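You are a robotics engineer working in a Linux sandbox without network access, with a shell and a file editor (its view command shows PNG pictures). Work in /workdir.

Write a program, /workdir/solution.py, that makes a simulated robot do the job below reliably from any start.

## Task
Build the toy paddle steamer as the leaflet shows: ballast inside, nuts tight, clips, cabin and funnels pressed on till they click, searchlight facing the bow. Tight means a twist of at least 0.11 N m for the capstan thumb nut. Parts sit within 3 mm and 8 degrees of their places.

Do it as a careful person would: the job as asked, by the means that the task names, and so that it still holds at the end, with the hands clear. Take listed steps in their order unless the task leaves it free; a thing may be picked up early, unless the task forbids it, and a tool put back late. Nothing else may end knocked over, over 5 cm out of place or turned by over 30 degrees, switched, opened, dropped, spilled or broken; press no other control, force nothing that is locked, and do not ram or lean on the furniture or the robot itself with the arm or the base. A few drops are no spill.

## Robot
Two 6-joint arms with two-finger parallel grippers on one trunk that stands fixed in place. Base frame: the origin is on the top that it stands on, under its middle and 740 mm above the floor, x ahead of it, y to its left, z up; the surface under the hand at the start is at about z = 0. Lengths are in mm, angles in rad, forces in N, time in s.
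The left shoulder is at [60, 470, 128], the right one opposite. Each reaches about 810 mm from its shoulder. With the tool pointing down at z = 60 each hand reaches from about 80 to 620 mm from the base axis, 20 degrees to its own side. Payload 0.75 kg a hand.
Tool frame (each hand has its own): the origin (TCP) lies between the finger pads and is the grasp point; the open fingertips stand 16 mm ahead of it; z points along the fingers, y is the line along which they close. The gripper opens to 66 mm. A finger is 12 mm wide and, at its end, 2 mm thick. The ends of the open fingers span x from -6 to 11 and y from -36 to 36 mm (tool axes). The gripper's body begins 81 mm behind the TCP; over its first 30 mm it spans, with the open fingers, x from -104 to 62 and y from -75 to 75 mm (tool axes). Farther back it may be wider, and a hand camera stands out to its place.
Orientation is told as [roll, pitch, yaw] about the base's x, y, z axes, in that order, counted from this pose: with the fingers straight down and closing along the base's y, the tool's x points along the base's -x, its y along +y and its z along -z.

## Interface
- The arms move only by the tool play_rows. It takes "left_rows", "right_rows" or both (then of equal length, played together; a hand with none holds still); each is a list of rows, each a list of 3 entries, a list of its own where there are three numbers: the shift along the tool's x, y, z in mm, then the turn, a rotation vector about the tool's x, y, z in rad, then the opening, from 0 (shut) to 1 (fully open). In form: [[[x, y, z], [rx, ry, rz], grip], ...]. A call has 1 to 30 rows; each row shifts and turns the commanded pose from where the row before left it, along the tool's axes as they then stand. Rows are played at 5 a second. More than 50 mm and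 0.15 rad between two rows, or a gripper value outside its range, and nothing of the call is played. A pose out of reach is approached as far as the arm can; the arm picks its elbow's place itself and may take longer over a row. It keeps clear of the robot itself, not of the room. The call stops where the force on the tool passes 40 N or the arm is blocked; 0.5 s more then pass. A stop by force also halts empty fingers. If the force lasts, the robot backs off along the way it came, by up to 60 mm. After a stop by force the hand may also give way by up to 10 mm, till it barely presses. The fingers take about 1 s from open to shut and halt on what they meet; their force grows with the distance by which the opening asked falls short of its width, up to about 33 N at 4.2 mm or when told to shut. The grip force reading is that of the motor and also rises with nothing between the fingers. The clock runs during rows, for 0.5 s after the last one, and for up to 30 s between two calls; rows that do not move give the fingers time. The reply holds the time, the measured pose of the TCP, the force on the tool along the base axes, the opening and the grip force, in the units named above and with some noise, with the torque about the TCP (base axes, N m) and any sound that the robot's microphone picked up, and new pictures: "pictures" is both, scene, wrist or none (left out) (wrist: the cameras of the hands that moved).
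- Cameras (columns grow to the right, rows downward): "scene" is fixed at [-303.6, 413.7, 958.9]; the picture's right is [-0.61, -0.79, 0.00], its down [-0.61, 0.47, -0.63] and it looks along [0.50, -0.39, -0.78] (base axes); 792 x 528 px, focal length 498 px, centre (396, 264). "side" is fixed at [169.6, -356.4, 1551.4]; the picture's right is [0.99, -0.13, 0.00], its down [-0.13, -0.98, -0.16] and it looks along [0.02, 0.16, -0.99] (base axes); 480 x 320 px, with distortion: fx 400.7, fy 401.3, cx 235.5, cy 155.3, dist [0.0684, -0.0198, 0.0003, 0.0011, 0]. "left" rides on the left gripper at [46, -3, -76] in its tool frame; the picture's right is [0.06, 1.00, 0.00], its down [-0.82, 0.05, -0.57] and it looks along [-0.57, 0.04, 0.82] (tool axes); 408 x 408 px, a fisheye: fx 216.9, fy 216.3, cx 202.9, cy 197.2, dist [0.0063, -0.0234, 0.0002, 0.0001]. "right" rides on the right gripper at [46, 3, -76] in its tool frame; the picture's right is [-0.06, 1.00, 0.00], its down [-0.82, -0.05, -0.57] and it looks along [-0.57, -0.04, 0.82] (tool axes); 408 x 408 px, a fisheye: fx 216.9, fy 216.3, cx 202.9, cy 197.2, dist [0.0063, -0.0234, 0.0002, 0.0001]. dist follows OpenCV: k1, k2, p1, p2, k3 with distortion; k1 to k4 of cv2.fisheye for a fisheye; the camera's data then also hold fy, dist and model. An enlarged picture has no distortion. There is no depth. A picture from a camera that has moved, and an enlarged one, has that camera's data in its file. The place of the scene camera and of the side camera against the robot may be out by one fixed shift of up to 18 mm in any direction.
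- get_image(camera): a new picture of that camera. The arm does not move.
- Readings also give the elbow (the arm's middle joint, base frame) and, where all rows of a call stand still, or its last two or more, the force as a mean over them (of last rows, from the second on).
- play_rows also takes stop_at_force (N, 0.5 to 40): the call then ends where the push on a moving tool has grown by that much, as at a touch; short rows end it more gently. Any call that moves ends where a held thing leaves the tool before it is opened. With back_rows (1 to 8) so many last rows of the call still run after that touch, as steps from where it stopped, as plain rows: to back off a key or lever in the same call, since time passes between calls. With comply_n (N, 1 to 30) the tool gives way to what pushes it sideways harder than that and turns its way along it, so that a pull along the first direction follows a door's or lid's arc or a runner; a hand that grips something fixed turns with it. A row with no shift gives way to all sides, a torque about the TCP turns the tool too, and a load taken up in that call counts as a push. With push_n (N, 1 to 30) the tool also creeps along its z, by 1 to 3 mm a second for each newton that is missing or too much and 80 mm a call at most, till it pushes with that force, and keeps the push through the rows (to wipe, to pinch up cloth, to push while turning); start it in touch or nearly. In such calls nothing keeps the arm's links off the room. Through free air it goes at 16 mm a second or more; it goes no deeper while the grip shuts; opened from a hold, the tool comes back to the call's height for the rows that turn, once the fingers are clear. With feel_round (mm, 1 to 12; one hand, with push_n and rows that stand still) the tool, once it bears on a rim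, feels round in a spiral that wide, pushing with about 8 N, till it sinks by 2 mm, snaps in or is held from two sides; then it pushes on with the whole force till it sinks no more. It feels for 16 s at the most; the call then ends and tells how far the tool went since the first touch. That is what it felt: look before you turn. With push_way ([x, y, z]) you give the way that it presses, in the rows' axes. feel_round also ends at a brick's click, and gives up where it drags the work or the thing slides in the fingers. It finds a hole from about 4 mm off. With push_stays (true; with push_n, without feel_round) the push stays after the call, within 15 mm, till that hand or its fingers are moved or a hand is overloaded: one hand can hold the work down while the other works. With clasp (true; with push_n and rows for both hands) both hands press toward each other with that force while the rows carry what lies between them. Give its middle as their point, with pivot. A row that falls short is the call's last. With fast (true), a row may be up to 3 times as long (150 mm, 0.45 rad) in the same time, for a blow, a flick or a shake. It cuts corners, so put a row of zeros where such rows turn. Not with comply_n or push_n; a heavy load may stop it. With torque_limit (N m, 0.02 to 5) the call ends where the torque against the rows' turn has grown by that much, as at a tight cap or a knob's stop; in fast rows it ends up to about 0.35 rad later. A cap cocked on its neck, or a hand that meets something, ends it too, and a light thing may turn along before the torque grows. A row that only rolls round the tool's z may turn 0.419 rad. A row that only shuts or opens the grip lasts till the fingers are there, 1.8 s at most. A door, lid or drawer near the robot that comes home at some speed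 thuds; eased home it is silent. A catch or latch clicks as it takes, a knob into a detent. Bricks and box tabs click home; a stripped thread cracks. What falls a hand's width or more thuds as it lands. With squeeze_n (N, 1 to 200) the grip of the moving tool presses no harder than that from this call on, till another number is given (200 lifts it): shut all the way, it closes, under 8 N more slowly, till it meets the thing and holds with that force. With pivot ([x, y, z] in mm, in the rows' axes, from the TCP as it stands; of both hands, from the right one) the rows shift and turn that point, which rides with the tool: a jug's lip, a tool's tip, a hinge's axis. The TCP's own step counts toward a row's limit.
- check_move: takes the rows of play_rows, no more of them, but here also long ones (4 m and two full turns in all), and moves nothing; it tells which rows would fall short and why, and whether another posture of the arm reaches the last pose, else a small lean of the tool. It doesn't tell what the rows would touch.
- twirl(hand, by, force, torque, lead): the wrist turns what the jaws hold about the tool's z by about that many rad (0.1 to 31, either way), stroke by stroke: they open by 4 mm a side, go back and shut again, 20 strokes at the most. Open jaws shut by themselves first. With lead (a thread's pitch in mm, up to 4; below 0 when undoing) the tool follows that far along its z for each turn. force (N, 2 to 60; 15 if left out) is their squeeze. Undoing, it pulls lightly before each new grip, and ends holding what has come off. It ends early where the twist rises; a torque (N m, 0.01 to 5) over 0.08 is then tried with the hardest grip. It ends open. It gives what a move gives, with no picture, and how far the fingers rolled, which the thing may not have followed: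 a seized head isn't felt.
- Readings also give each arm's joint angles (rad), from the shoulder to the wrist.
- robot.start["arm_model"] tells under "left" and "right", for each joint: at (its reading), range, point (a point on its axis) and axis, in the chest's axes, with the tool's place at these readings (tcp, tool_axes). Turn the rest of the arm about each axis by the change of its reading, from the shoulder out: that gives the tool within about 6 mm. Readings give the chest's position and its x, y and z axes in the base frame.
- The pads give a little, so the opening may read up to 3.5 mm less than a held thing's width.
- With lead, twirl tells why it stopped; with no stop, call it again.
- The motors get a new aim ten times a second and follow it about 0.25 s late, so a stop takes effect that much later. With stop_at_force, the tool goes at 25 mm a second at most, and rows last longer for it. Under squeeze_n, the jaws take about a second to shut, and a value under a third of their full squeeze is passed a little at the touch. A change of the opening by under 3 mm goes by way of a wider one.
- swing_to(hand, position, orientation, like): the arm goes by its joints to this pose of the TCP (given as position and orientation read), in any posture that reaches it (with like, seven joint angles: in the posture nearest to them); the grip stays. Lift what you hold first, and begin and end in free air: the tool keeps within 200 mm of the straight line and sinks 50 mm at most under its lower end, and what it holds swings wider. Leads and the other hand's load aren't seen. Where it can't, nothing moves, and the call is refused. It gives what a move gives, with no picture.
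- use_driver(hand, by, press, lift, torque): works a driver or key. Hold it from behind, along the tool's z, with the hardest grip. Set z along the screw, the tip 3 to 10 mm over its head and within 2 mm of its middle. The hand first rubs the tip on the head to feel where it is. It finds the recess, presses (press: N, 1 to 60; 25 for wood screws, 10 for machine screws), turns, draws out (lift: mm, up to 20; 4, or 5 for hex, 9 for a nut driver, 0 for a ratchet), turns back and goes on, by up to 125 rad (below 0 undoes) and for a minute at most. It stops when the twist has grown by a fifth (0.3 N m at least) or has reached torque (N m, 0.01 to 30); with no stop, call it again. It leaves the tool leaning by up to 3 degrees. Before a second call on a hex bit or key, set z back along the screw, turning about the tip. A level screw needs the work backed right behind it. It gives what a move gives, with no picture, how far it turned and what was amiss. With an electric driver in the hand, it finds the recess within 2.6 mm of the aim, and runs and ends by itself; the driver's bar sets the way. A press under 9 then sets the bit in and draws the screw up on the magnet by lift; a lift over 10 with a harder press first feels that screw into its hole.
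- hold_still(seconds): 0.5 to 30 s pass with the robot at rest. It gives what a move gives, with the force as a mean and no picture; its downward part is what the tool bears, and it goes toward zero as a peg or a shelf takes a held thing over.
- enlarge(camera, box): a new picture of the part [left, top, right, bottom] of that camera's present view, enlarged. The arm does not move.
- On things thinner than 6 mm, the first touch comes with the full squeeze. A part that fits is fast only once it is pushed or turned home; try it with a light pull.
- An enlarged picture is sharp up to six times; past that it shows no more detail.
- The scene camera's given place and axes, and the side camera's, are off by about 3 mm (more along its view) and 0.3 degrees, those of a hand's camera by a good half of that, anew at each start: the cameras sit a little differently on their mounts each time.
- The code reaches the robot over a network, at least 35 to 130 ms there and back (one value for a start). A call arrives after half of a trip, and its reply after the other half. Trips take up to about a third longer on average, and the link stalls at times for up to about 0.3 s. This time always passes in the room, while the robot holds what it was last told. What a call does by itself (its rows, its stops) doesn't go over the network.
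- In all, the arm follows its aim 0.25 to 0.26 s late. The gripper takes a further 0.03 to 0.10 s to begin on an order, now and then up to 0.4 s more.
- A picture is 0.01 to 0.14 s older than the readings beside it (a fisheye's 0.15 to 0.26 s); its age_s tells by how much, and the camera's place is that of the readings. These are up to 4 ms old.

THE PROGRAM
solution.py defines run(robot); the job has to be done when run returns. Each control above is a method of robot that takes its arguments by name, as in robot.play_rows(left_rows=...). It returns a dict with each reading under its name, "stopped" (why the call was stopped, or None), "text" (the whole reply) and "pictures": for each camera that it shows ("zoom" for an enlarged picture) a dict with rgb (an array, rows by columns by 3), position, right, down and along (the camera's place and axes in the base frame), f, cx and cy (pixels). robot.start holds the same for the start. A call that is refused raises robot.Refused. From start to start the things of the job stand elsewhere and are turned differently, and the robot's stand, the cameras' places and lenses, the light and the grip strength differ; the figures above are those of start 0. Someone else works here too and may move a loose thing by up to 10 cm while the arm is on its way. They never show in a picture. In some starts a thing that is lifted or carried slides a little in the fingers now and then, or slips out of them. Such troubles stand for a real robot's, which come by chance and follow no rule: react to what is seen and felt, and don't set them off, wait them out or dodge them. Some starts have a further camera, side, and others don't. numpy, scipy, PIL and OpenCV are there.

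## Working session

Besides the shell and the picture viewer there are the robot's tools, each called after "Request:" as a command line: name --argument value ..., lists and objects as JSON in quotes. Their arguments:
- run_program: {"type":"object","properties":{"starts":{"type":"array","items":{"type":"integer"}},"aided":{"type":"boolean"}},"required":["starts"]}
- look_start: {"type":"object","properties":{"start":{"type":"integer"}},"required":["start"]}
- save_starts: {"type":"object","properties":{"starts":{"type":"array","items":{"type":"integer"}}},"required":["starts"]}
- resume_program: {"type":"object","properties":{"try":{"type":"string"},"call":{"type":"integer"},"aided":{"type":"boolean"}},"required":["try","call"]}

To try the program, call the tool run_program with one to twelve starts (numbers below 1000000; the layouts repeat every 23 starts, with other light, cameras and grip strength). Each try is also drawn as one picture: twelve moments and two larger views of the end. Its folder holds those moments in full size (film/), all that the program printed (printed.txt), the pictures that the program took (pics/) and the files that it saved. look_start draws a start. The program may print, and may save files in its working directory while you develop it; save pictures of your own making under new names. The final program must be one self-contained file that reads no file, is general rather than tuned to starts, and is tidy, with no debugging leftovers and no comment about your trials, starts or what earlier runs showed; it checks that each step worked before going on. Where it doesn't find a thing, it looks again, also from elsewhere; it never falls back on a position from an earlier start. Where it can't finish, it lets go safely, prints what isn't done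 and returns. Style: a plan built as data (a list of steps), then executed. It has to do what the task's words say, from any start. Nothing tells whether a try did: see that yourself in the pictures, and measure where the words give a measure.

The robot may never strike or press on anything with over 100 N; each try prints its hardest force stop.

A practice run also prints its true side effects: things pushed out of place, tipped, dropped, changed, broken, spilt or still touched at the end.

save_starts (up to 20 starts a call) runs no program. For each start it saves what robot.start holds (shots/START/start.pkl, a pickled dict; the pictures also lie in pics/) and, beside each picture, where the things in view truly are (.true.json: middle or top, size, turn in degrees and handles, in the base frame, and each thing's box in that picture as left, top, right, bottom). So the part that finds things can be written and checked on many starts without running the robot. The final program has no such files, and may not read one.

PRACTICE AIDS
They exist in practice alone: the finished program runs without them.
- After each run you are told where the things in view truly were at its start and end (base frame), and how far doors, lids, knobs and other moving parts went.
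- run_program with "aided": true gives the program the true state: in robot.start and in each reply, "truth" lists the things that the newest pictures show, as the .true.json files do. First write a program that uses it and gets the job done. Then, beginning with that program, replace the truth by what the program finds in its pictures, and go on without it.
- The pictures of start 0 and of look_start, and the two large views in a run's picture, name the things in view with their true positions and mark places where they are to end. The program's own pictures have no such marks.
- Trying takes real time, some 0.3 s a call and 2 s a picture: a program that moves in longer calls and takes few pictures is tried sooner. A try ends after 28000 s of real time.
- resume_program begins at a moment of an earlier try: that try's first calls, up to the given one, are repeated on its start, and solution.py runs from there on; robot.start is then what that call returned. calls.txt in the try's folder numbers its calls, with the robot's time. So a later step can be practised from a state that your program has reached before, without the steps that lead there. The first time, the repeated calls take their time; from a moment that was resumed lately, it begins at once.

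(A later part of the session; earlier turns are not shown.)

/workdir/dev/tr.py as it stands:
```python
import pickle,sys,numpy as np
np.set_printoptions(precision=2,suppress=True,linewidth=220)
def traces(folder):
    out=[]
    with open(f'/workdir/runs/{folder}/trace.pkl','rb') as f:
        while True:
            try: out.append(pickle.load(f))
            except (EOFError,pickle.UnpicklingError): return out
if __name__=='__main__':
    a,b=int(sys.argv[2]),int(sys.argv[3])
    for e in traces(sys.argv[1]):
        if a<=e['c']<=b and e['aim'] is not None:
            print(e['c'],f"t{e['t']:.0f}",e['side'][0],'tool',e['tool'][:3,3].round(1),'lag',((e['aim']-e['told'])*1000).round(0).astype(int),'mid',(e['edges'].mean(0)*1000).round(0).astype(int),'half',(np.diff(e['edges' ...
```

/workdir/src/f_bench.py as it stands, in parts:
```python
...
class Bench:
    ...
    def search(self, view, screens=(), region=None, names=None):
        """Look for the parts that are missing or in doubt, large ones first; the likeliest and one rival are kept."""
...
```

```bash
cd /workdir; cat src/a_geometry.py; cat dev/logs.py dev/run11.py dev/run16.py dev/ed.py
```

```text
"""Builds the toy paddle steamer with two arms, steered by model-based vision."""
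import collections
import copy
import itertools

import cv2
import numpy as np
from scipy.optimize import least_squares
from scipy.spatial.transform import Rotation

PI = np.pi
DEG = PI / 180
UP = np.array([0.0, 0.0, 1.0])
DOWNWARD = np.diag([-1.0, 1.0, -1.0])


# ---------------------------------------------------------------- poses (4 x 4, mm)

def pose(position=(0, 0, 0), axes=None):
    T = np.eye(4)
    T[:3, 3] = position
    if axes is not None:
        T[:3, :3] = axes
    return T


def rot(vector):
    return Rotation.from_rotvec(vector).as_matrix()


def rotvec(axes):
    return Rotation.from_matrix(axes[:3, :3]).as_rotvec()


def at(x=0.0, y=0.0, z=0.0, yaw=0.0):
    return pose((x, y, z), rot([0, 0, yaw]))


def inv(T):
    return pose(-T[:3, :3].T @ T[:3, 3], T[:3, :3].T)


def apply(T, points):
    return np.asarray(points, float) @ T[:3, :3].T + T[:3, 3]


def yaw_of(T):
    return np.arctan2(T[1, 0] - T[0, 1], T[0, 0] + T[1, 1])


def tilt_of(T):
    return np.arccos(np.clip(T[2, 2], -1, 1))


def wrap(angle, period=2 * PI):
    return (angle + period / 2) % period - period / 2


def norm(v):
    return np.linalg.norm(v, axis=-1)


def unit(v):
    return v / (norm(v)[..., None] + 1e-12)


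def nudged(T, step):
    """T shifted and turned about its own origin, along the outer frame's axes."""
    return pose(T[:3, 3] + step[:3], rot(step[3:]) @ T[:3, :3])


def gap(A, B):
    """The step that takes pose A to pose B."""
    return np.r_[B[:3, 3] - A[:3, 3], rotvec(B[:3, :3] @ A[:3, :3].T)]


def lifted(T, height):
    return pose(T[:3, 3] + height * UP, T[:3, :3])


# ---------------------------------------------------------------- meshes

def circle(radius, n=24, x=0.0, y=0.0):
    a = np.arange(n) * 2 * PI / n
    return np.c_[x + radius * np.cos(a), y + radius * np.sin(a)]


def rectangle(length, width, x=0.0, y=0.0):
    return np.array([[1, 1], [-1, 1], [-1, -1], [1, -1]]) * [length / 2, width / 2] + [x, y]


def rounded(length, width, radius, x=0.0):
    arc = np.arange(4) * PI / 6
    corners = rectangle(length - 2 * radius, width - 2 * radius, x)
    return np.concatenate([c + radius * np.c_[np.cos(arc + k * PI / 2), np.sin(arc + k * PI / 2)]
                           for k, c in enumerate(corners)])


def spoked(outlines, centre):
    """Convex outlines, each given corners on the same rays from a centre."""
    spokes = np.concatenate(outlines) - centre
    angles = np.unique(np.arctan2(spokes[:, 1], spokes[:, 0]).round(6))
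    rays = np.c_[np.cos(angles), np.sin(angles)]
    result = []
    for outline in outlines:
        normals = (np.roll(outline, -1, axis=0) - outline)[:, ::-1] * [1, -1]
        reach = np.sum(normals * (outline - centre), axis=1) / np.maximum(rays @ normals.T, 1e-9)
        result.append(centre + rays * reach.min(axis=1, keepdims=True))
    return result


def loft(colour, *levels, place=None):
    """A surface through closed outlines (points, z): from below outwards, up, then inwards."""
    loops = np.array([np.c_[outline, np.full(len(outline), z)] for outline, z in levels])
    colours = [colour] * (len(loops) - 1) if isinstance(colour, str) else list(colour)
    return (loops if place is None else apply(place, loops)), colours


def lathe(colour, profile, x=0.0, y=0.0, place=None, n=24):
    return loft(colour, *[(circle(r, n, x, y), z) for r, z in profile], place=place)


def prism(colour, outline, low, high, place=None):
    hub = np.tile(np.mean(outline, axis=0), (len(outline), 1))
    return loft(colour, (hub, low), (outline, low), (outline, high), (hub, high), place=place)


def block(colour, length, width, low, high, x=0.0, y=0.0, place=None):
    return prism(colour, rectangle(length, width, x, y), low, high, place)


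def decal(colour, outline, place):
    return loft(colour, (outline, 0.02), (np.tile(np.mean(outline, axis=0), (len(outline), 1)), 0.02), place=place)


class Mesh:
    """Triangles (to hide and to paint), boxes (to keep clear of) and edge pieces (to match against pictures).

    The edges of the vague lofts are not matched; rounding is the radius of the others' edges.
    """

    def __init__(self, *lofts, vague=(), rounding=0.0):
        self.rounding = rounding
        triangles, paint, edges = [], [], []
        self.boxes = np.array([(loops.min(axis=(0, 1)), loops.max(axis=(0, 1))) for loops, _ in (*lofts, *vague)])
        self.boxes = self.boxes[np.ptp(self.boxes, axis=1).min(axis=1) > 0.1]
        for number, (loops, colours) in enumerate((*lofts, *vague)):
            a, d = loops[:-1], loops[1:]
            b, c = np.roll(a, -1, axis=1), np.roll(d, -1, axis=1)
            normal = unit(np.cross(c - a, d - b))
            for corners in ((a, b, c), (a, c, d)):
                triangles.append(np.stack(corners, axis=2).reshape(-1, 3, 3))
                paint += [colour for colour in colours for _ in range(a.shape[1])]
            if number >= len(lofts):
                continue
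            for k, ring in enumerate(loops):
                low, high = max(k - 1, 0), min(k, len(colours) - 1)
                marked = low == high or colours[low] != colours[high]
                edges.append((ring, np.roll(ring, -1, axis=0), normal[low], normal[high], marked))
            for k in range(len(colours)):
                edges.append((a[k], d[k], normal[k], np.roll(normal[k], 1, axis=0), False))
        triangles = np.concatenate(triangles)
        normals = np.cross(triangles[:, 1] - triangles[:, 0], triangles[:, 2] - triangles[:, 0])
        solid = norm(normals) > 1e-6
        self.triangles, self.normals, self.paint = triangles[solid], unit(normals[solid]), np.array(paint)[solid]
        start, end, left, right = (np.concatenate([e[i] for e in edges]) for i in range(4))
        marked = np.concatenate([np.full(len(e[0]), e[4]) for e in edges])
        bend = np.sum(left * right, axis=1)
        faced = (norm(end - start) > 1e-6) & (norm(left) > 0.5) & (norm(right) > 0.5)
        keep = np.flatnonzero(faced & (marked | (bend < 0.99995)))
        pieces = np.ceil(norm(end - start)[keep] / 4).astype(int)
        self.source = index = np.repeat(keep, pieces)
        self.share = 1 / np.repeat(pieces, pieces)
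        self.begin = np.concatenate([np.arange(n) / n for n in pieces])
        self.ends = start, end
        self.run = (end - start)[index] * self.share[:, None]
        self.start = start[index] + (end - start)[index] * self.begin[:, None]
        self.left, self.right, self.sharp = left[index], right[index], (marked | (bend < 0.72))[index]
        convex = (np.sum(np.cross(left, right) * (end - start), axis=1) < 0) & (bend < 0.72) & (bend > -0.5)
        self.core = (-(left + right) / np.maximum(1 + bend, 0.5)[:, None] * convex[:, None])[index]
        self.points = np.unique(self.triangles.reshape(-1, 3).round(3), axis=0)
        self.middle = (self.points.min(axis=0) + self.points.max(axis=0)) / 2
        self.radius = norm(self.points - self.middle).max()
        area, chance = norm(normals[solid]), np.random.default_rng(0)
        face = chance.choice(len(area), 500, p=area / area.sum())
        self.spots = np.sum(self.triangles[face] * chance.dirichlet([1, 1, 1], 500)[..., None], axis=1)
        self.spot_normals, self.spot_paint = self.normals[face], self.paint[face]

    def hides(self, eye, points):
        """Which of the points (own frame) lie behind this body, seen from the eye."""
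        rays = points - eye
        reach = norm(rays)
        rays = rays / reach[:, None]
        along = rays @ (self.middle - eye)
        near = np.flatnonzero((along ** 2 + self.radius ** 2 > np.sum((self.middle - eye) ** 2))
                              & (along - self.radius < reach))
        hidden = np.zeros(len(points), bool)
        if len(near):
            depth = np.sum((self.triangles[:, 0] - eye) * self.normals, axis=1)
            front = depth < 0
            corners = self.triangles[front] - eye
            rays = rays[near]
            inside = np.ones((len(near), len(corners)), bool)
            for i in range(3):
                inside &= rays @ np.cross(corners[:, i], corners[:, i - 1]).T >= 0
            ray, face = np.nonzero(inside)
            slope = np.sum(rays[ray] * self.normals[front][face], axis=1)
            hidden[near[ray[depth[front][face] / np.minimum(slope, -1e-9) < reach[near][ray] - 0.6]]] = True
        return hidden
import pickle,time,traceback,os,sys
np.set_printoptions(precision=2,suppress=True,linewidth=200)
STATE=dict(calls=0,t=0.0)
def say(*a):
    with open('log.txt','a') as f: print(*a,file=f)
class Counted:
    def __init__(s,robot): s._r=robot
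    def __getattr__(s,k):
        v=getattr(s._r,k)
        if not callable(v) or k=='Refused': return v
        def call(**kw):
            STATE['calls']+=1;r=v(**kw);STATE['t']=r.get('time_s',STATE['t'])
            if r.get('stopped'): say('   STOPPED',k,r['stopped'][:150],[(x,r[x]) for x in r if x.endswith(('position','_force','angles')) and x[:5] in('left_','right') and 'grasp' not in x and (x[:4] in str(list(kw)) or x[:4] in str(kw.get('hand')))])
            extra=[l for l in r.get('text','').splitlines() if k in('play_rows',) and not l.startswith(('left_','right_','time_s','chest','left joints allow','right joints allow','stops so far','stopped in'))]
            if extra: say('   TEXT',' / '.join(extra)[:300])
            return r
        return call
def log(tag,**kw):
    line=' '.join(f'{k}={(np.array(v).round(2).tolist() if isinstance(v,(np.ndarray,list,float,tuple)) else v)}'.replace(', ',',') for k,v in kw.items() if k not in('view','things','T','tool','held'))
    if 'things' in kw: kw['things']=[(t.name,t.T,t.score) for t in kw['things']]
    if 'view' in kw:
        v=kw['view'];kw['view']={k:x for k,x in v.__dict__.items() if k not in('rgb','cache','fingers','robot')}
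        kw['view']['fingerT']=[T for _,T in getattr(v,'fingers',[])]
        kw['view']['jpg']=cv2.imencode('.jpg',v.rgb[...,::-1],[cv2.IMWRITE_JPEG_QUALITY,96,cv2.IMWRITE_JPEG_SAMPLING_FACTOR,cv2.IMWRITE_JPEG_SAMPLING_FACTOR_444])[1]
    STATE['n']=STATE.get('n',-1)+1
    say(f"#{STATE['n']} t{STATE['t']:.0f} c{STATE['calls']} {tag} {line}")
    with open('log.pkl','ab') as f: pickle.dump((tag,kw),f)
def save_state(job,k):
    d=dict(arms=[{x:v for x,v in a.__dict__.items() if x in('mount','told_mount','offsets','opening','wood','aim','edges','heading','told','width','force')} for a in job.arms],
      things=[(t.name,t.T,t.score,t.place,[l for l,x in job.fitted.items() if x is t]) for t in job.bench.things],bare=job.bench.bare,clutter=job.bench.clutter,walls=job.bench.walls,shift=job.scene_shift,calls=STATE['calls'],step=k)
    pickle.dump(d,open(f'state{k}.pkl','wb'));say(f'== step {k} {PLAN[k].label if k<len(PLAN) else ""} call {STATE["calls"]} t {STATE["t"]:.0f} cpu {time.process_time():.0f}')
def load_state(robot,folder,k):
    import types
    d=pickle.load(open(f'{folder}/state{k}.pkl','rb'));job=Builder(types.SimpleNamespace(start=pickle.load(open(f'{folder}/start.pkl','rb'))));job.robot=robot
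    for a,x in zip(job.arms,d['arms']): a.__dict__.update(x);a.robot=robot
    for n,T,s,p,l in d['things']:
        t=Thing(n,T,s);t.place=p;job.bench.things.append(t)
        for x in l: job.fitted[x]=t
    job.bench.bare,job.bench.clutter,job.scene_shift=d['bare'],d['clutter'],d['shift'];job.hull=job.fitted['hull'];job.bench.walls=d.get('walls',job.bench.walls);STATE['calls']=d['calls']
    return job
def guarded(f):
    def run(robot):
        try: f(robot)
        except Exception as e:
            say(traceback.format_exc());print('FAILED',repr(e)[:150],traceback.extract_tb(e.__traceback__)[-1][1:3])
        print(f'cpu {time.process_time():.0f} mem',__import__('resource').getrusage(0).ru_maxrss//1024)
    return run
def trace(a):
    with open('trace.pkl','ab') as f: pickle.dump(dict(c=STATE['calls'],t=STATE['t'],side=a.side,told=a.told,aim=getattr(a,'aim',None),edges=np.array(getattr(a,'edges',0)),force=a.force,torque=a.reply.get(a.side+'_wrist_torque'),width=a.width,tool=a.tool,grasp=a.reply.get(a.side+'_grasp_force')),f)
@guarded
def run(robot):
    pickle.dump(dict(robot.start),open('start.pkl','wb'));job=Builder(Counted(robot))
    job.survey()
    say([(t.name,t.T[:2,3].round().tolist(),round(t.score,2)) for t in job.bench.things],job.bench.wanted())
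    for k,step in enumerate(PLAN):
        save_state(job,k);job.do(step)
    save_state(job,k+1)
@guarded
def run(robot):
    pickle.dump(pickle.load(open('/workdir/runs/014_start5/start.pkl','rb')),open('start.pkl','wb'))
    job=load_state(Counted(robot),'/workdir/runs/014_start5',7);step=PLAN[7]
    job.take(step);arm=job.holder;thing=job.held
    turn=job.best_seat(job.seat_of(step),step.depth+25)
    job.travel(arm,arm.chain.solve(lifted(job.seat_of(step)@turn,step.depth+25)@inv(job.in_hand)))
    mouth=job.enter(step,turn);job.push_home(step,mouth)
    def truth():
        r=job.robot.get_image(camera=arm.side)
        return [(t['name'][-4:],t['centre'],t['yaw']) for t in r['truth'] if ('capstan' in t['name'] and t['centre'][2]>40) or 'hull' in t['name']]
    def note(tag): say(tag,f"c{STATE['calls']} q6={arm.told[5]:.2f} lag={(arm.aim[5]-arm.told[5])*1000:.0f}",arm.tool[:3,3].round(1),'M',arm.reply[arm.side+'_wrist_torque'][2],'w',arm.width,arm.heard)
    note('start');say(truth())
    squeeze=6;arm.grip(0,squeeze_n=squeeze);high=0;z=50.7
    for stroke in range(12):
        line=[];q0=arm.aim[5];save_state(job,100+stroke)
        if z>46: arm.roll(2.7-arm.aim[5]);note('rolled')
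        while arm.aim[5]<2.4:
            arm.roll(.3);M=arm.reply[arm.side+'_wrist_torque'][2];lag=(arm.aim[5]-arm.told[5])*1000
            line.append(f'{M*100:.0f}/{lag:.0f}')
            if abs(M)>.11 or high:
                high+=1;note('high');say(truth())
                if high%3==0:
                    squeeze+=4;say('squeeze',squeeze);arm.grip(0,squeeze_n=squeeze)
                    if squeeze>22: say(*line);return
        say(*line,truth());z=max(z-(arm.aim[5]-q0)/2/PI,44)
        arm.ease();arm.grip(33);arm.roll(-2.7-arm.aim[5])
        thing.T=at(*arm.tool[:2,3],z)
        view=arm.look(apply(thing.T,thing.mesh.points),10)
        fit=max((Fit([view],alone(thing.mesh),thing.T@at(x,y),firmness(3,.4,.3,10),screens=view.fingers,reach=(2,1.2,.8,.5)) for x,y in np.r_[[[0,0]],circle(2,6)]),key=lambda f:f.support)
        log('nut',view=view,name='nut',T=fit.T,at=fit.T[:3,3],z=z,support=fit.support,tool_at=arm.tool[:3,3])
        arm.settle(pose(np.r_[fit.T[:2,3],z+29.7],arm.tool[:3,:3]),within=1.0)
        arm.grip(0);note('grip')
        if arm.width<15: return
        arm.dip(arm.tool[:3,3],1.0,rest=1)
def edit(p,*pairs):
    p='/workdir/'+p;s=open(p).read()
    for a,b in pairs:
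        if isinstance(a,tuple):
            i=s.index(a[0]);j=s.index(a[1],i) if a[1] else len(s);s=s[:i]+b+s[j:]
        else:
            assert s.count(a)==1,(p,a,s.count(a));s=s.replace(a,b)
    open(p,'w').write(s)
```

```bash
cd /workdir; cat dev/st.py dev/tj.py dev/lg.py dev/sl.sh dev/lib.py; python3 dev/st.py 021 step=4 | cut -c1-260
```

```text
# st.py RUN [starts] [step=k] : per-step summary of a run's logs
import sys,re,glob
run=sys.argv[1];only=[a[5:] for a in sys.argv if a.startswith('step=')];starts=[a for a in sys.argv[2:] if a.isdigit()]
files=[f'/workdir/runs/{run}_start{s}/log.txt' for s in starts] or sorted(glob.glob(f'/workdir/runs/{run}_start*/log.txt'))
rows={}
def num(l,k): return eval(re.search(k+r'=(\[.*?\]|\S+)',l).group(1))
for f in files:
    s=f.split('start')[1].split('/')[0];step=None
    for l in open(f):
        if l.startswith('=='): step=' '.join(l.split()[2:-6]);rows.setdefault(step,{})[s]=[];continue
        if step is None: continue
        o=rows[step][s];w=l.split()
        if l.startswith('   STOPPED'): o.append('STOP:'+l.split('): ')[-1][:22])
        if not l.startswith('#'): continue
        if w[3]=='plan': o.append(re.search(r'side=(.)',l).group(1).upper()+f"{num(l,'cost'):.0f}/{num(l,'lean'):.0f}"+('' if 'relay=None' in l else '>'))
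        if w[3]=='trim': m=num(l,'miss');o.append(f"|t{num(l,'tries')}:{(m[0]**2+m[1]**2)**.5:.1f}")
        if w[3]=='dip': m=num(l,'miss');o.append(f"({m[0]:.1f},{m[1]:.1f},{m[2]:.0f})")
        if w[3]=='press': o.append(f"p{num(l,'left'):.1f}"+'*'*('snap' in l))
        if w[3]=='seat': t=num(l,'turn');o.append(f"S[{num(l,'support'):.2f} {num(l,'across'):.1f} {num(l,'along'):.1f} {sum(x*x for x in t)**.5:.0f}]")
        if w[3]=='trouble': o.append('!'+l.split('what=')[1].strip()[:45])
        if w[3]=='tight': o.append('T'+str(num(l,'twists')[-5:]))
for step,r in rows.items():
    if only and step.split()[0] not in only[0].split(','): continue
    print(step)
    for s,o in r.items(): print(f'  {s:>3}',' '.join(o)[:330])
import sys;sys.path.insert(0,'/workdir/dev')
from tr import *
a,b=int(sys.argv[2]),int(sys.argv[3]);prev=None
for e in traces(sys.argv[1]):
    if a<=e['c']<=b and e['aim'] is not None:
        if prev is not None and prev['side']==e['side']:
            print(e['c'],'daim',((e['aim']-prev['aim'])*1000).round(1),'dq',((e['told']-prev['told'])*1000).round(1),'lag',((e['aim']-e['told'])*1000).round().astype(int),'dp',(e['tool']-prev['tool'])[:3,3].round(1))
        else: print(e['c'],e['side'],e['told'],e['tool'][:3,3])
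        prev=e
exec(open('/workdir/dev/lib.py').read())
def entries(folder):
    out=[]
    with open(f'/workdir/runs/{folder}/log.pkl','rb') as f:
        while True:
            try: out.append(pickle.load(f))
            except (EOFError,pickle.UnpicklingError): return out
def view_of(kw):
    v=View.__new__(View);d=dict(kw['view']);v.rgb=cv2.imdecode(d.pop('jpg'),1)[...,::-1].copy();v.fingers=list(zip(FINGERS,d.pop('fingerT')));v.__dict__.update(d);v.cache={};return v
def picture(tag,kw,size=None,lines=True):
    v=view_of(kw);k=size/v.size[0]
    im=cv2.resize(v.rgb,None,fx=k,fy=k,interpolation=cv2.INTER_CUBIC if k>1 else cv2.INTER_AREA)
    if not lines: return im
    bodies=[]
    if 'things' in kw: bodies=[(MESHES[n],T) for n,T,s in kw['things']]
    elif 'T' in kw: bodies=[(MESHES[kw.get('name','hull')],kw['T'])]
    held=[(MESHES[kw['hname']],kw['held'])] if 'held' in kw else []
    for b in bodies:
        try: draw(v,[b],v.fingers+held+[x for x in bodies if x is not b and x[0] not in (MESHES['hull tray'],MESHES['fittings tray'])],k,im,count=500)
        except Exception as e: pass
    for b in held: draw(v,[b],v.fingers,k,im,col=(255,0,255),count=500)
    if 'things' in kw and tag in('scene','inspect'):
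        for n,T,s in kw['things']:
            u=v.project(T[:3,3])*k
            if np.all(np.abs(u)<5000): cv2.putText(im,f'{n} {s:.2f}',(int(u[0])+8,int(u[1])+18),0,.45,(255,255,0),1,cv2.LINE_AA)
    return im
if __name__=='__main__' and len(sys.argv)>2 and sys.argv[0].endswith('lg.py'):
    # lg.py folder n1 n2 ... | folder:n ...
    n=sum(a.isdigit() for a in sys.argv[1:]);ims=[];folder=None;cache={};lines=True;W=1600
    for a in sys.argv[1:]:
        if a=='raw': lines=False;continue
        if a.startswith('w='): W=int(a[2:]);continue
        if '_start' in a: folder=a;continue
        if folder not in cache: cache[folder]=entries(folder)
        cols=min(n,{4:2 if W<1300 else 4,5:3,6:3,9:3}.get(n,4));a=max(i for i in range(int(a)+1) if 'view' in cache[folder][i][1]);tag,kw=cache[folder][a];im=picture(tag,kw,min(W//cols,1600 if tag=='scene' else 800),lines=lines)
        cv2.putText(im,f'{folder[:3]}/{folder[9:]} #{a} {tag}',(5,15),0,.5,(255,255,255),1,cv2.LINE_AA);ims.append(im)
    h,w=ims[0].shape[:2]
    ims=[cv2.resize(i,(w,h),interpolation=cv2.INTER_AREA) for i in ims];ims+=[ims[0]*0]*(-len(ims)%cols)
    cv2.imwrite('/workdir/pics/m.png',np.vstack([np.hstack(ims[i:i+cols]) for i in range(0,len(ims),cols)])[...,::-1])
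#!/bin/bash
# sl.sh run start [from-pattern]
grep -v "calibrate\|^  File\|^     \|^    [a-z~^]\|Traceback\|^$" /workdir/runs/$1_start$2/log.txt | sed -e 's/name=//; s/\.0\([], ]\)/\1/g; s/-0\([],]\)/0\1/g; s/ hname=.*//; s/ text=$//' | cut -c1-${W:-200}
import sys,pickle,json,glob,os
sys.path.insert(0,'/workdir/dev')
for _f in sorted(glob.glob('/workdir/src/*.py')): exec(compile(open(_f).read(),_f,'exec'))
from mont import montage
log=trace=lambda *a,**k:None
np.set_printoptions(precision=2,suppress=True,linewidth=170)
def loadpic(path):
    d=json.load(open(path.replace('.png','.json')));d['rgb']=cv2.imread(path)[...,::-1].copy();return View(d)
def draw(view,bodies,screens=(),k=1,im=None,col=(0,255,0),count=900):
    if im is None: im=cv2.resize(np.ascontiguousarray(view.rgb),None,fx=k,fy=k,interpolation=cv2.INTER_CUBIC)
    o=Outline(view,bodies,screens,count)
    for u,v in (o.pixels+.5)*k-.5:
        u=int(round(u));v=int(round(v))
        if 0<=v<im.shape[0] and 0<=u<im.shape[1]: im[v,u]=col
    return im
def ortho(view,T,x0,x1,y0,y1,z,res=.25,grid=10):
    X,Y=np.meshgrid(np.arange(x0,x1,res),np.arange(y1,y0,-res))
    uv=view.project(apply(T,np.stack([X,Y,np.full_like(X,z)],-1))).astype(np.float32)
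    im=cv2.remap(np.ascontiguousarray(view.rgb),uv[...,0],uv[...,1],cv2.INTER_CUBIC)
    if grid:
        for x in range(int(np.ceil(x0/grid))*grid,int(x1),grid):
            for y in range(int(np.ceil((y0+1)/grid))*grid,int(y1),grid):
                cv2.circle(im,(int((x-x0)/res),int((y1-y)/res)),1 if (x%50 or y%50) else 3,(255,255,255),-1)
    return im
4 deck
    0 L3/20 |t5:0.5 (1.3,0.5,-11) p0.9 S[0.78 0.5 0.2 0]
    1 L0/0 |t2:0.4 (2.4,2.4,3) (2.6,2.7,3) (2.9,4.2,3) |t1:0.3 (2.1,1.5,3) (3.6,2.4,2) (3.6,4.1,3) |t0:0.2 (-1.2,-0.3,-9) p4.4 p3.9 S[0.85 1.0 0.0 1]
    2 L0/0 |t5:0.8 (1.7,0.1,3) (2.7,0.4,3) (1.7,-0.6,3) |t5:0.3 (2.7,0.8,3) (3.4,1.4,3) (4.2,1.0,4) |t5:0.9 (-0.8,-1.2,-10) p4.6 p3.7 S[0.85 1.0 0.4 0]
    3 L0/0 |t5:0.5 (-2.2,-1.4,2) (-2.5,-1.5,2) (-4.7,-3.0,2) |t3:0.2 (1.8,0.2,-5) p1.2 S[0.85 0.1 0.8 0]
    5 L1/-10 |t5:2.0 (0.7,0.5,1) (1.0,0.6,1) (2.8,2.6,2) |t4:0.4 (3.2,0.3,1) (4.3,0.6,1) (4.7,0.6,1) |t3:0.2 (-0.8,0.3,1) (-0.5,0.2,1) (-1.7,0.6,2) |t5:0.6 (-0.3,1.2,1) (1.0,1.7,1) (0.8,0.8,2) |t5:0.5 (0.7,-0.2,1) (1.1,-0.0,-1) (-0.1,-0.9,-2) !Trouble('the dec
    6 L0/0 |t3:0.3 (-0.4,-0.1,-2) (-0.8,0.3,-4) p4.2 p3.9 S[0.83 0.9 0.5 1]
```

```bash
cd /workdir; grep -l feel_round dev/* bak/* 2>/dev/null; W=150 dev/sl.sh 021 2 | awk '/== step 4/,/== step 5/' | head -50
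```

```text
== step 4 deck call 393 t 652 cpu 21
#185 t652 c393 plan deck cost=0.07 lean=0 yaw=0 side=left at=[444.81,360.79,1.02] relay=None
#186 t659 c395 locate deck score=0.84 moved=[0.81,-0.89,0.91,-0.01,0.01,-0.02]
#187 t663 c398 close deck score=0.66 moved=[0.3,0.13,0.56,0,0,0]
#188 t669 c402 grip deck width=46 miss=[-0.15,0.35,0.41,0,0,0] shift=[-0.1,0.19,0.22,0,0,0]
#189 t676 c405 boat support=0.99 moved=[1.57,-0.68,-0.06,0.01,0,0]
#190 t678 c407 held deck support=[0.79,0.79] seen=252 moved=[-0.48,-1.03,-0.72,0.03,0.01,-0.01]
#191 t678 c407 mouth hull support=0 seen=0 moved=[0,0,0,0,0,0]
#192 t683 c411 held deck support=[0.77,0.79] seen=246 moved=[0.36,0.06,-0.22,0,0,0]
#193 t683 c411 mouth hull support=0 seen=0 moved=[0,0,0,0,0,0]
#194 t694 c418 trim tries=5 miss=[-0.61,-0.47,0,-0.03,0.37,-0.08] above=4.36
#195 t696 c420 dip deck miss=[1.67,0.11,3.03,-0.43,-0.28,-0.06]
#196 t700 c422 dip deck miss=[2.66,0.42,3.4,-0.38,-0.23,0.01]
#197 t705 c425 dip deck miss=[1.71,-0.58,3.08,-0.45,0,0.18]
#198 t711 c429 boat support=0.99 moved=[0.21,-0.15,0.12,0,0,0]
#199 t715 c431 held deck support=[0.77,0.77] seen=245 moved=[0.02,0.01,0.24,0,0.01,0]
#200 t715 c431 mouth hull support=0 seen=0 moved=[0,0,0,0,0,0]
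#201 t717 c433 held deck support=[0.77,0.78] seen=251 moved=[0.27,-0.1,-0.18,0,0,0]
#202 t717 c433 mouth hull support=0 seen=0 moved=[0,0,0,0,0,0]
#203 t726 c439 trim tries=5 miss=[-0.32,-0.05,0,0.93,0.09,-0.04] above=7.51
#204 t728 c441 dip deck miss=[2.67,0.82,3.36,-0.48,0.22,-0.07]
#205 t732 c443 dip deck miss=[3.43,1.41,3.33,-0.77,0.15,0.09]
#206 t737 c446 dip deck miss=[4.15,1,3.54,-0.94,0.25,-0.08]
#207 t743 c450 boat support=0.99 moved=[0.08,-0.09,-0.05,0,0,0]
#208 t746 c452 held deck support=[0.46,0.78] seen=269 moved=[-0.04,-0.07,6.72,0,0,0]
#209 t746 c452 mouth hull support=0 seen=0 moved=[0,0,0,0,0,0]
#210 t748 c454 held deck support=[0.77,0.77] seen=270 moved=[-0.03,0.18,-0.22,0,0,0]
#211 t748 c454 mouth hull support=0 seen=0 moved=[0,0,0,0,0,0]
#212 t759 c461 trim tries=5 miss=[-0.93,0.1,0,0.04,-0.04,0.05] above=4.51
#213 t761 c463 dip deck miss=[-0.75,-1.2,-10.48,0.93,1.19,-0.12]
#214 t765 c465 press newtons=2 left=4.56 force=[1.31,-1.71,2.97] heard=
#215 t770 c467 press newtons=4 left=3.74 force=[2.95,-4.88,6.87] heard=
#216 t780 c473 boat support=0.82 moved=[-0.7,0.95,0.43,0,0.02,0]
#217 t780 c474 seat deck support=0.85 paint=0.88 across=0.97 along=0.43 turn=[-0.19,-0.02,0.43]
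== step 5 port life ring call 474 t 780 cpu 22
```

```bash
cd /workdir; python3 dev/tj.py 021_start2 409 421; python3 dev/tj.py 021_start2 452 463; python3 dev/lg.py 021_start2 189 192 195 213 w=1400
```

```text
409 left [-1.    0.84  0.87 -0.01  1.43  0.49] [340.92  17.9   87.53]
410 daim [-1.1 -4.5 21.6  4.2 -8.7 -0.1] dq [ -2.3  -3.2  13.4   5.8 -14.3   0.9] lag [ -2 -27  11  -1  -3   0] dp [-0.2  0.2 -2.2]
412 daim [ 0.  19.8 -2.1  0.   0.   0. ] dq [-0.8 -0.2  7.5  1.  -5.5 -0.9] lag [-2 -7  1 -2  2  1] dp [-0.6  0.5 -2.1]
413 daim [ 0.   0.   0.   1.3  3.3 -3.1] dq [-0.1 -0.5  1.2 -0.  -0.7 -0.1] lag [-2 -7  0  0  6 -2] dp [-0.1  0.1 -0.1]
414 daim [ 0.   0.   0.   0.5  2.9 -3.3] dq [ 0.4  0.7 -2.   1.1  7.5  0.2] lag [-2 -7  2 -1  2 -6] dp [-0.2  1.1  0.2]
415 daim [ 0.   0.   0.  -2.2 -8.3 -2.9] dq [-0.6 -0.9  1.5 -2.9 -6.  -7.2] lag [-1 -6  0  0 -1 -1] dp [-0.3 -1.2  0. ]
416 daim [0.  0.  0.  3.4 4.3 5.4] dq [ 0.1  0.4 -1.3  2.   6.7  2.7] lag [-1 -7  2  1 -3  1] dp [-0.2  1.1  0.2]
417 daim [ 0.   0.   0.   0.7 -3.8  0.2] dq [-0.1  0.1 -0.9  4.5 -1.5 -1.8] lag [-1 -7  3 -3 -5  3] dp [ 1.  -0.   0.2]
418 daim [ 0.   0.   0.  -4.4 -0.4 -0.3] dq [ -0.4  -1.6   4.6  -3.8 -10.    0.2] lag [-1 -5 -2 -3  4  3] dp [-0.3 -1.3 -0.5]
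419 daim [ 0.  43.8  0.   0.  -4.5 -0.1] dq [-0.   1.4  0.5 -1.8 -1.   2.3] lag [-1 37 -3 -1  1  0] dp [-0.3 -0.2 -0.9]
421 daim [0. 0. 0. 0. 0. 0.] dq [ -0.2   5.2 -10.6  -0.4   6.7  -1.2] lag [-1 32  8 -1 -6  1] dp [ 0.4 -1.   0.4]
453 left [-1.    0.82  0.89 -0.01  1.41  0.49] [341.17  19.71  90.8 ]
455 daim [  0.  -22.9  -2.7   0.    0.    0. ] dq [ 1.8 -0.3  2.5 -5.1 -5.2  3.7] lag [  0 -12   6   0   0   3] dp [ 0.2 -0.4 -0.6]
456 daim [ 0.   0.   0.  -7.8  5.3  6.7] dq [-0.4 -0.6  0.9 -6.3  3.3  8.6] lag [  1 -12   5  -2   2   2] dp [-1.7 -0.1  0. ]
457 daim [  0.    0.    0.    4.5   2.1 -10.8] dq [ 0.2  1.1 -1.9  0.1  2.9 -4.9] lag [  1 -13   7   3   1  -4] dp [ 0.   0.2 -0. ]
458 daim [ 0.   0.   0.   3.2  1.2 -0.4] dq [ 0.4 -0.5  1.5  2.5  5.5 -5.1] lag [  0 -12   5   3  -3   0] dp [-0.2  1.6 -0.2]
459 daim [  0.    0.    0.    0.2 -11.4  10.3] dq [ 0.2 -0.6  0.4  3.3 -8.3  5.8] lag [  0 -11   5   0  -6   5] dp [ 1.5 -0.9  0.3]
460 daim [ 0.   0.   0.  -4.3  5.  -4.8] dq [-0.1  0.3 -0.6  0.   0.3 -0.1] lag [  0 -12   5  -4  -2   0] dp [-0.  -0.1 -0. ]
461 daim [ 0.   0.   0.  -2.8  2.2 -0.3] dq [-0.4 -1.   0.2 -6.1  6.4  0.5] lag [  1 -11   5  -1  -6  -1] dp [-1.9  0.3  0.4]
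462 daim [ 0.  49.   0.   0.  -4.3 -0. ] dq [  0.4  28.2   1.3  -2.2 -10.2   2.1] lag [ 0 10  4  2  0 -3] dp [  0.1  -0.5 -15.3]
```

View /workdir/pics/m.png

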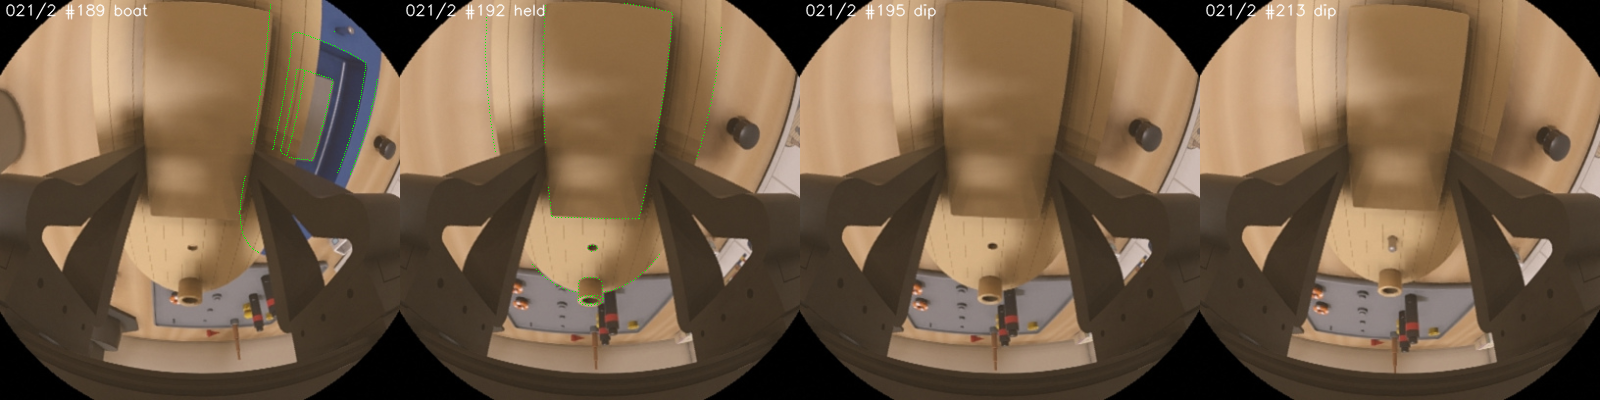

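```bash
cd /workdir; for s in 0 1 3 5 6; do echo "-- $s"; W=420 dev/sl.sh 021 $s | awk '/== step 7/,0' | grep -E " (tight|loose|stroke|trouble) " | sed 's/^#[0-9]* t[0-9]* //' | awk '{ if ($2=="stroke") printf "%s %s|", substr($3,7), substr($4,3); else print }'; echo; done
```

```text
-- 0
-0.01 80.99|0.04 77.76|0.07 76.2|0.06 77.47|0.05 76.46|0.04 77.95|0.04 75.33|0.1 74.84|c461 tight friction=0.05 twists=[0.22,0.24,0.29] z=74.78 heard=
c515 trouble what=Trouble('the boat is not in sight')
c548 trouble what=Trouble('the boat is not in sight')
c581 trouble what=Trouble('the boat is not in sight')
c616 trouble what=Trouble('the boat is not in sight')
c650 trouble what=Trouble('the boat is not in sight')
c683 trouble what=Trouble('the boat is not in sight')
c718 trouble what=Trouble('the boat is not in sight')

-- 1
0.01 78.4|0.03 77.53|0.04 78.34|0.05 77.45|0.04 76.49|-0.01 76.74|0.04 75.01|-0.04 73.62|c506 trouble what=Missing('the nut is not where it was')
c548 trouble what=Trouble('the boat is not in sight')
c582 trouble what=Trouble('the boat is not in sight')
c615 trouble what=Trouble('the boat is not in sight')
c649 trouble what=Trouble('the boat is not in sight')
c683 trouble what=Trouble('the boat is not in sight')
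c717 trouble what=Trouble('the boat is not in sight')
c752 trouble what=Trouble('the boat is not in sight')

-- 3
0.05 80.2|0.01 79.74|0.03 78.48|0.03 78.81|0.04 77.49|0.03 75.97|0.04 74.99|0.02 74.41|c431 trouble what=Missing('the nut is not where it was')
c491 trouble what=Trouble('the boat is not in sight')
c525 trouble what=Trouble('the boat is not in sight')
c563 trouble what=Trouble('the boat is not in sight')
c599 trouble what=Trouble('the boat is not in sight')
c635 trouble what=Trouble('the boat is not in sight')
c670 trouble what=Trouble('the boat is not in sight')

-- 5
0.02 79.49|0.02 78.8|0.06 77.15|0.07 77.38|0.06 77.7|0.05 76.07|0.08 74.51|0.05 70.21|c640 tight friction=0.05 twists=[0.25,0.17,0.03,0.32] z=72.41 heard=
-0.02 81.46|0.04 78.98|0.05 78.78|-0.01 79.01|0.06 77.09|-0.04 76.27|0.01 73.2|0.04 72.85|c783 trouble what=Missing('the nut is not where it was')
c990 trouble what=Trouble('no nut has been found')
c1094 trouble what=Trouble('no nut has been found')
c1198 trouble what=Trouble('no nut has been found')
c1302 trouble what=Trouble('no nut has been found')
c1403 trouble what=Trouble('no nut has been found')
c1506 trouble what=Trouble('no nut has been found')

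-- 6
0.04 82.38|0.02 80.67|0.04 78.59|0.01 77.91|0.04 76.75|-0 77.06|0.01 74.55|0.02 74.55|c439 trouble what=Missing('the nut is not where it was')
c478 trouble what=Trouble('the boat is not in sight')
c511 trouble what=Trouble('the boat is not in sight')
c546 trouble what=Trouble('the boat is not in sight')
c582 trouble what=Trouble('the boat is not in sight')
c617 trouble what=Trouble('the boat is not in sight')
c652 trouble what=Trouble('the boat is not in sight')
c685 trouble what=Trouble('the boat is not in sight')
```

```bash
cd /workdir; W=170 dev/sl.sh 021 2 | grep -E "^==| (held|close|grip|trouble) " | awk '/== step 2/,/== step 4/' | head -24; grep -h " held " runs/021_start*/log.txt | python3 -c "
import sys,re
for l in sys.stdin:
    s=eval(re.search(r'support=(\[.*?\])',l).group(1));m=eval(re.search(r'moved=(\[.*?\])',l).group(1))
    if s[1]>s[0]+.08 or max(s)<.6: print(l.split()[4][5:],s,m[:3],[round(x*57) for x in m[3:]],end=' | ')
" | cut -c1-2500
```

```text
== step 2 port clip call 155 t 262 cpu 18
#69 t272 c160 close clip score=0.86 moved=[0.44,1.29,0.11,0.12,0.01,0.05]
#70 t279 c164 grip clip width=27 miss=[0.23,-0.23,-0.14,0,0,0] shift=[-0.19,-0.01,-0.21,0,0,0]
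#72 t285 c168 held clip support=[0.5,0.84] seen=181 moved=[-7.26,-0.74,18.37,0,-0.19,-0.01]
#74 t288 c170 held clip support=[0.86,0.92] seen=183 moved=[0.48,0.27,-0.41,-0.01,-0.01,-0.01]
#83 t325 c191 held clip support=[0.62,0.98] seen=139 moved=[2.54,0.02,-13.41,-0.01,-0.07,0.02]
#85 t327 c193 held clip support=[1.04,1] seen=134 moved=[-1.27,-0.08,0.02,0,-0.08,0]
#94 t364 c214 held clip support=[1.05,1.05] seen=132 moved=[-0.48,0.1,-0.15,0,-0.01,0]
#96 t369 c218 held clip support=[1.06,1.05] seen=131 moved=[-0.04,0.07,0.08,0,-0.02,0]
#105 t396 c233 held clip support=[1.05,0.95] seen=130 moved=[0.09,0.03,0.32,0,0,0]
#107 t400 c236 held clip support=[1.05,1.01] seen=91 moved=[-0.13,0.02,0.2,0,0,0]
#116 t428 c252 held clip support=[1.03,1.03] seen=92 moved=[-0.27,0.01,-0.11,0,0,0]
#118 t430 c254 held clip support=[1.06,1.06] seen=91 moved=[-0.23,0,0.07,0,0,0]
#127 t467 c275 held clip support=[1.05,1.06] seen=90 moved=[0.42,0.01,0.18,0,0,0]
#129 t469 c277 held clip support=[1.05,1.06] seen=90 moved=[-0.33,0,-0.17,0,0,0]
#138 t504 c297 held clip support=[1.03,1.04] seen=89 moved=[0.09,-0.01,0.01,0,0,0]
#140 t506 c299 held clip support=[1.06,1.07] seen=89 moved=[-0.04,0.01,-0.03,0,0,0]
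#148 t535 c313 trouble what=Trouble('the clip does not go on')
#149 t542 c317 held clip support=[1.02,0.87] seen=88 moved=[0.12,0.04,0.11,0,0,-0.01]
#153 t558 c328 close clip score=0.96 moved=[0.03,-0.73,0.31,-0.01,0,0]
#154 t565 c332 grip clip width=27 miss=[0.46,-0.69,0.82,0,0,0] shift=[-0.1,0.1,0.2,0,0,0]
#156 t571 c336 held clip support=[0.99,0.99] seen=166 moved=[-0.17,-0.18,-0.27,0.01,0.02,0]
#158 t576 c340 held clip support=[0.99,0.99] seen=165 moved=[-0.02,0.13,-0.39,0,0,0]
== step 3 starboard clip call 356 t 597 cpu 20Traceback (most recent call last):
  File "<string>", line 4, in <module>
    s=eval(re.search(r'support=(\[.*?\])',l).group(1));m=eval(re.search(r'moved=(\[.*?\])',l).group(1))
           ^^^^^^^^^^^^^^^^^^^^^^^^^^^^^^^^^^^^^^^
AttributeError: 'NoneType' object has no attribute 'group'
```

```bash
cd /workdir; grep -h " held name" runs/021_start*/log.txt | python3 -c "
import sys,re
n=0
for l in sys.stdin:
    n+=1
    s=eval(re.search(r'support=(\[.*?\])',l).group(1));m=eval(re.search(r'moved=(\[.*?\])',l).group(1))
    if s[1]>s[0]+.08 or max(s)<.6: print(l.split()[4][5:],s,m[:3],[round(x*57) for x in m[3:]],end=' | ')
print(n)
" | cut -c1-2500;  python3 dev/lg.py 021_start2 69 72 74 83 85 94 156 158 w=1400
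```

```text
clip [0.5, 0.84] [-7.26, -0.74, 18.37] [0, -11, -1] | clip [0.62, 0.98] [2.54, 0.02, -13.41] [-1, -4, 1] | deck [0.46, 0.78] [-0.04, -0.07, 6.72] [0, 0, 0] | nut [0.63, 0.73] [0.86, 0.74, 6.08] [-1, 10, -1] | deck [0.7, 0.79] [-2.34, 0.15, 1.12] [1, -2, 1] | 186
```

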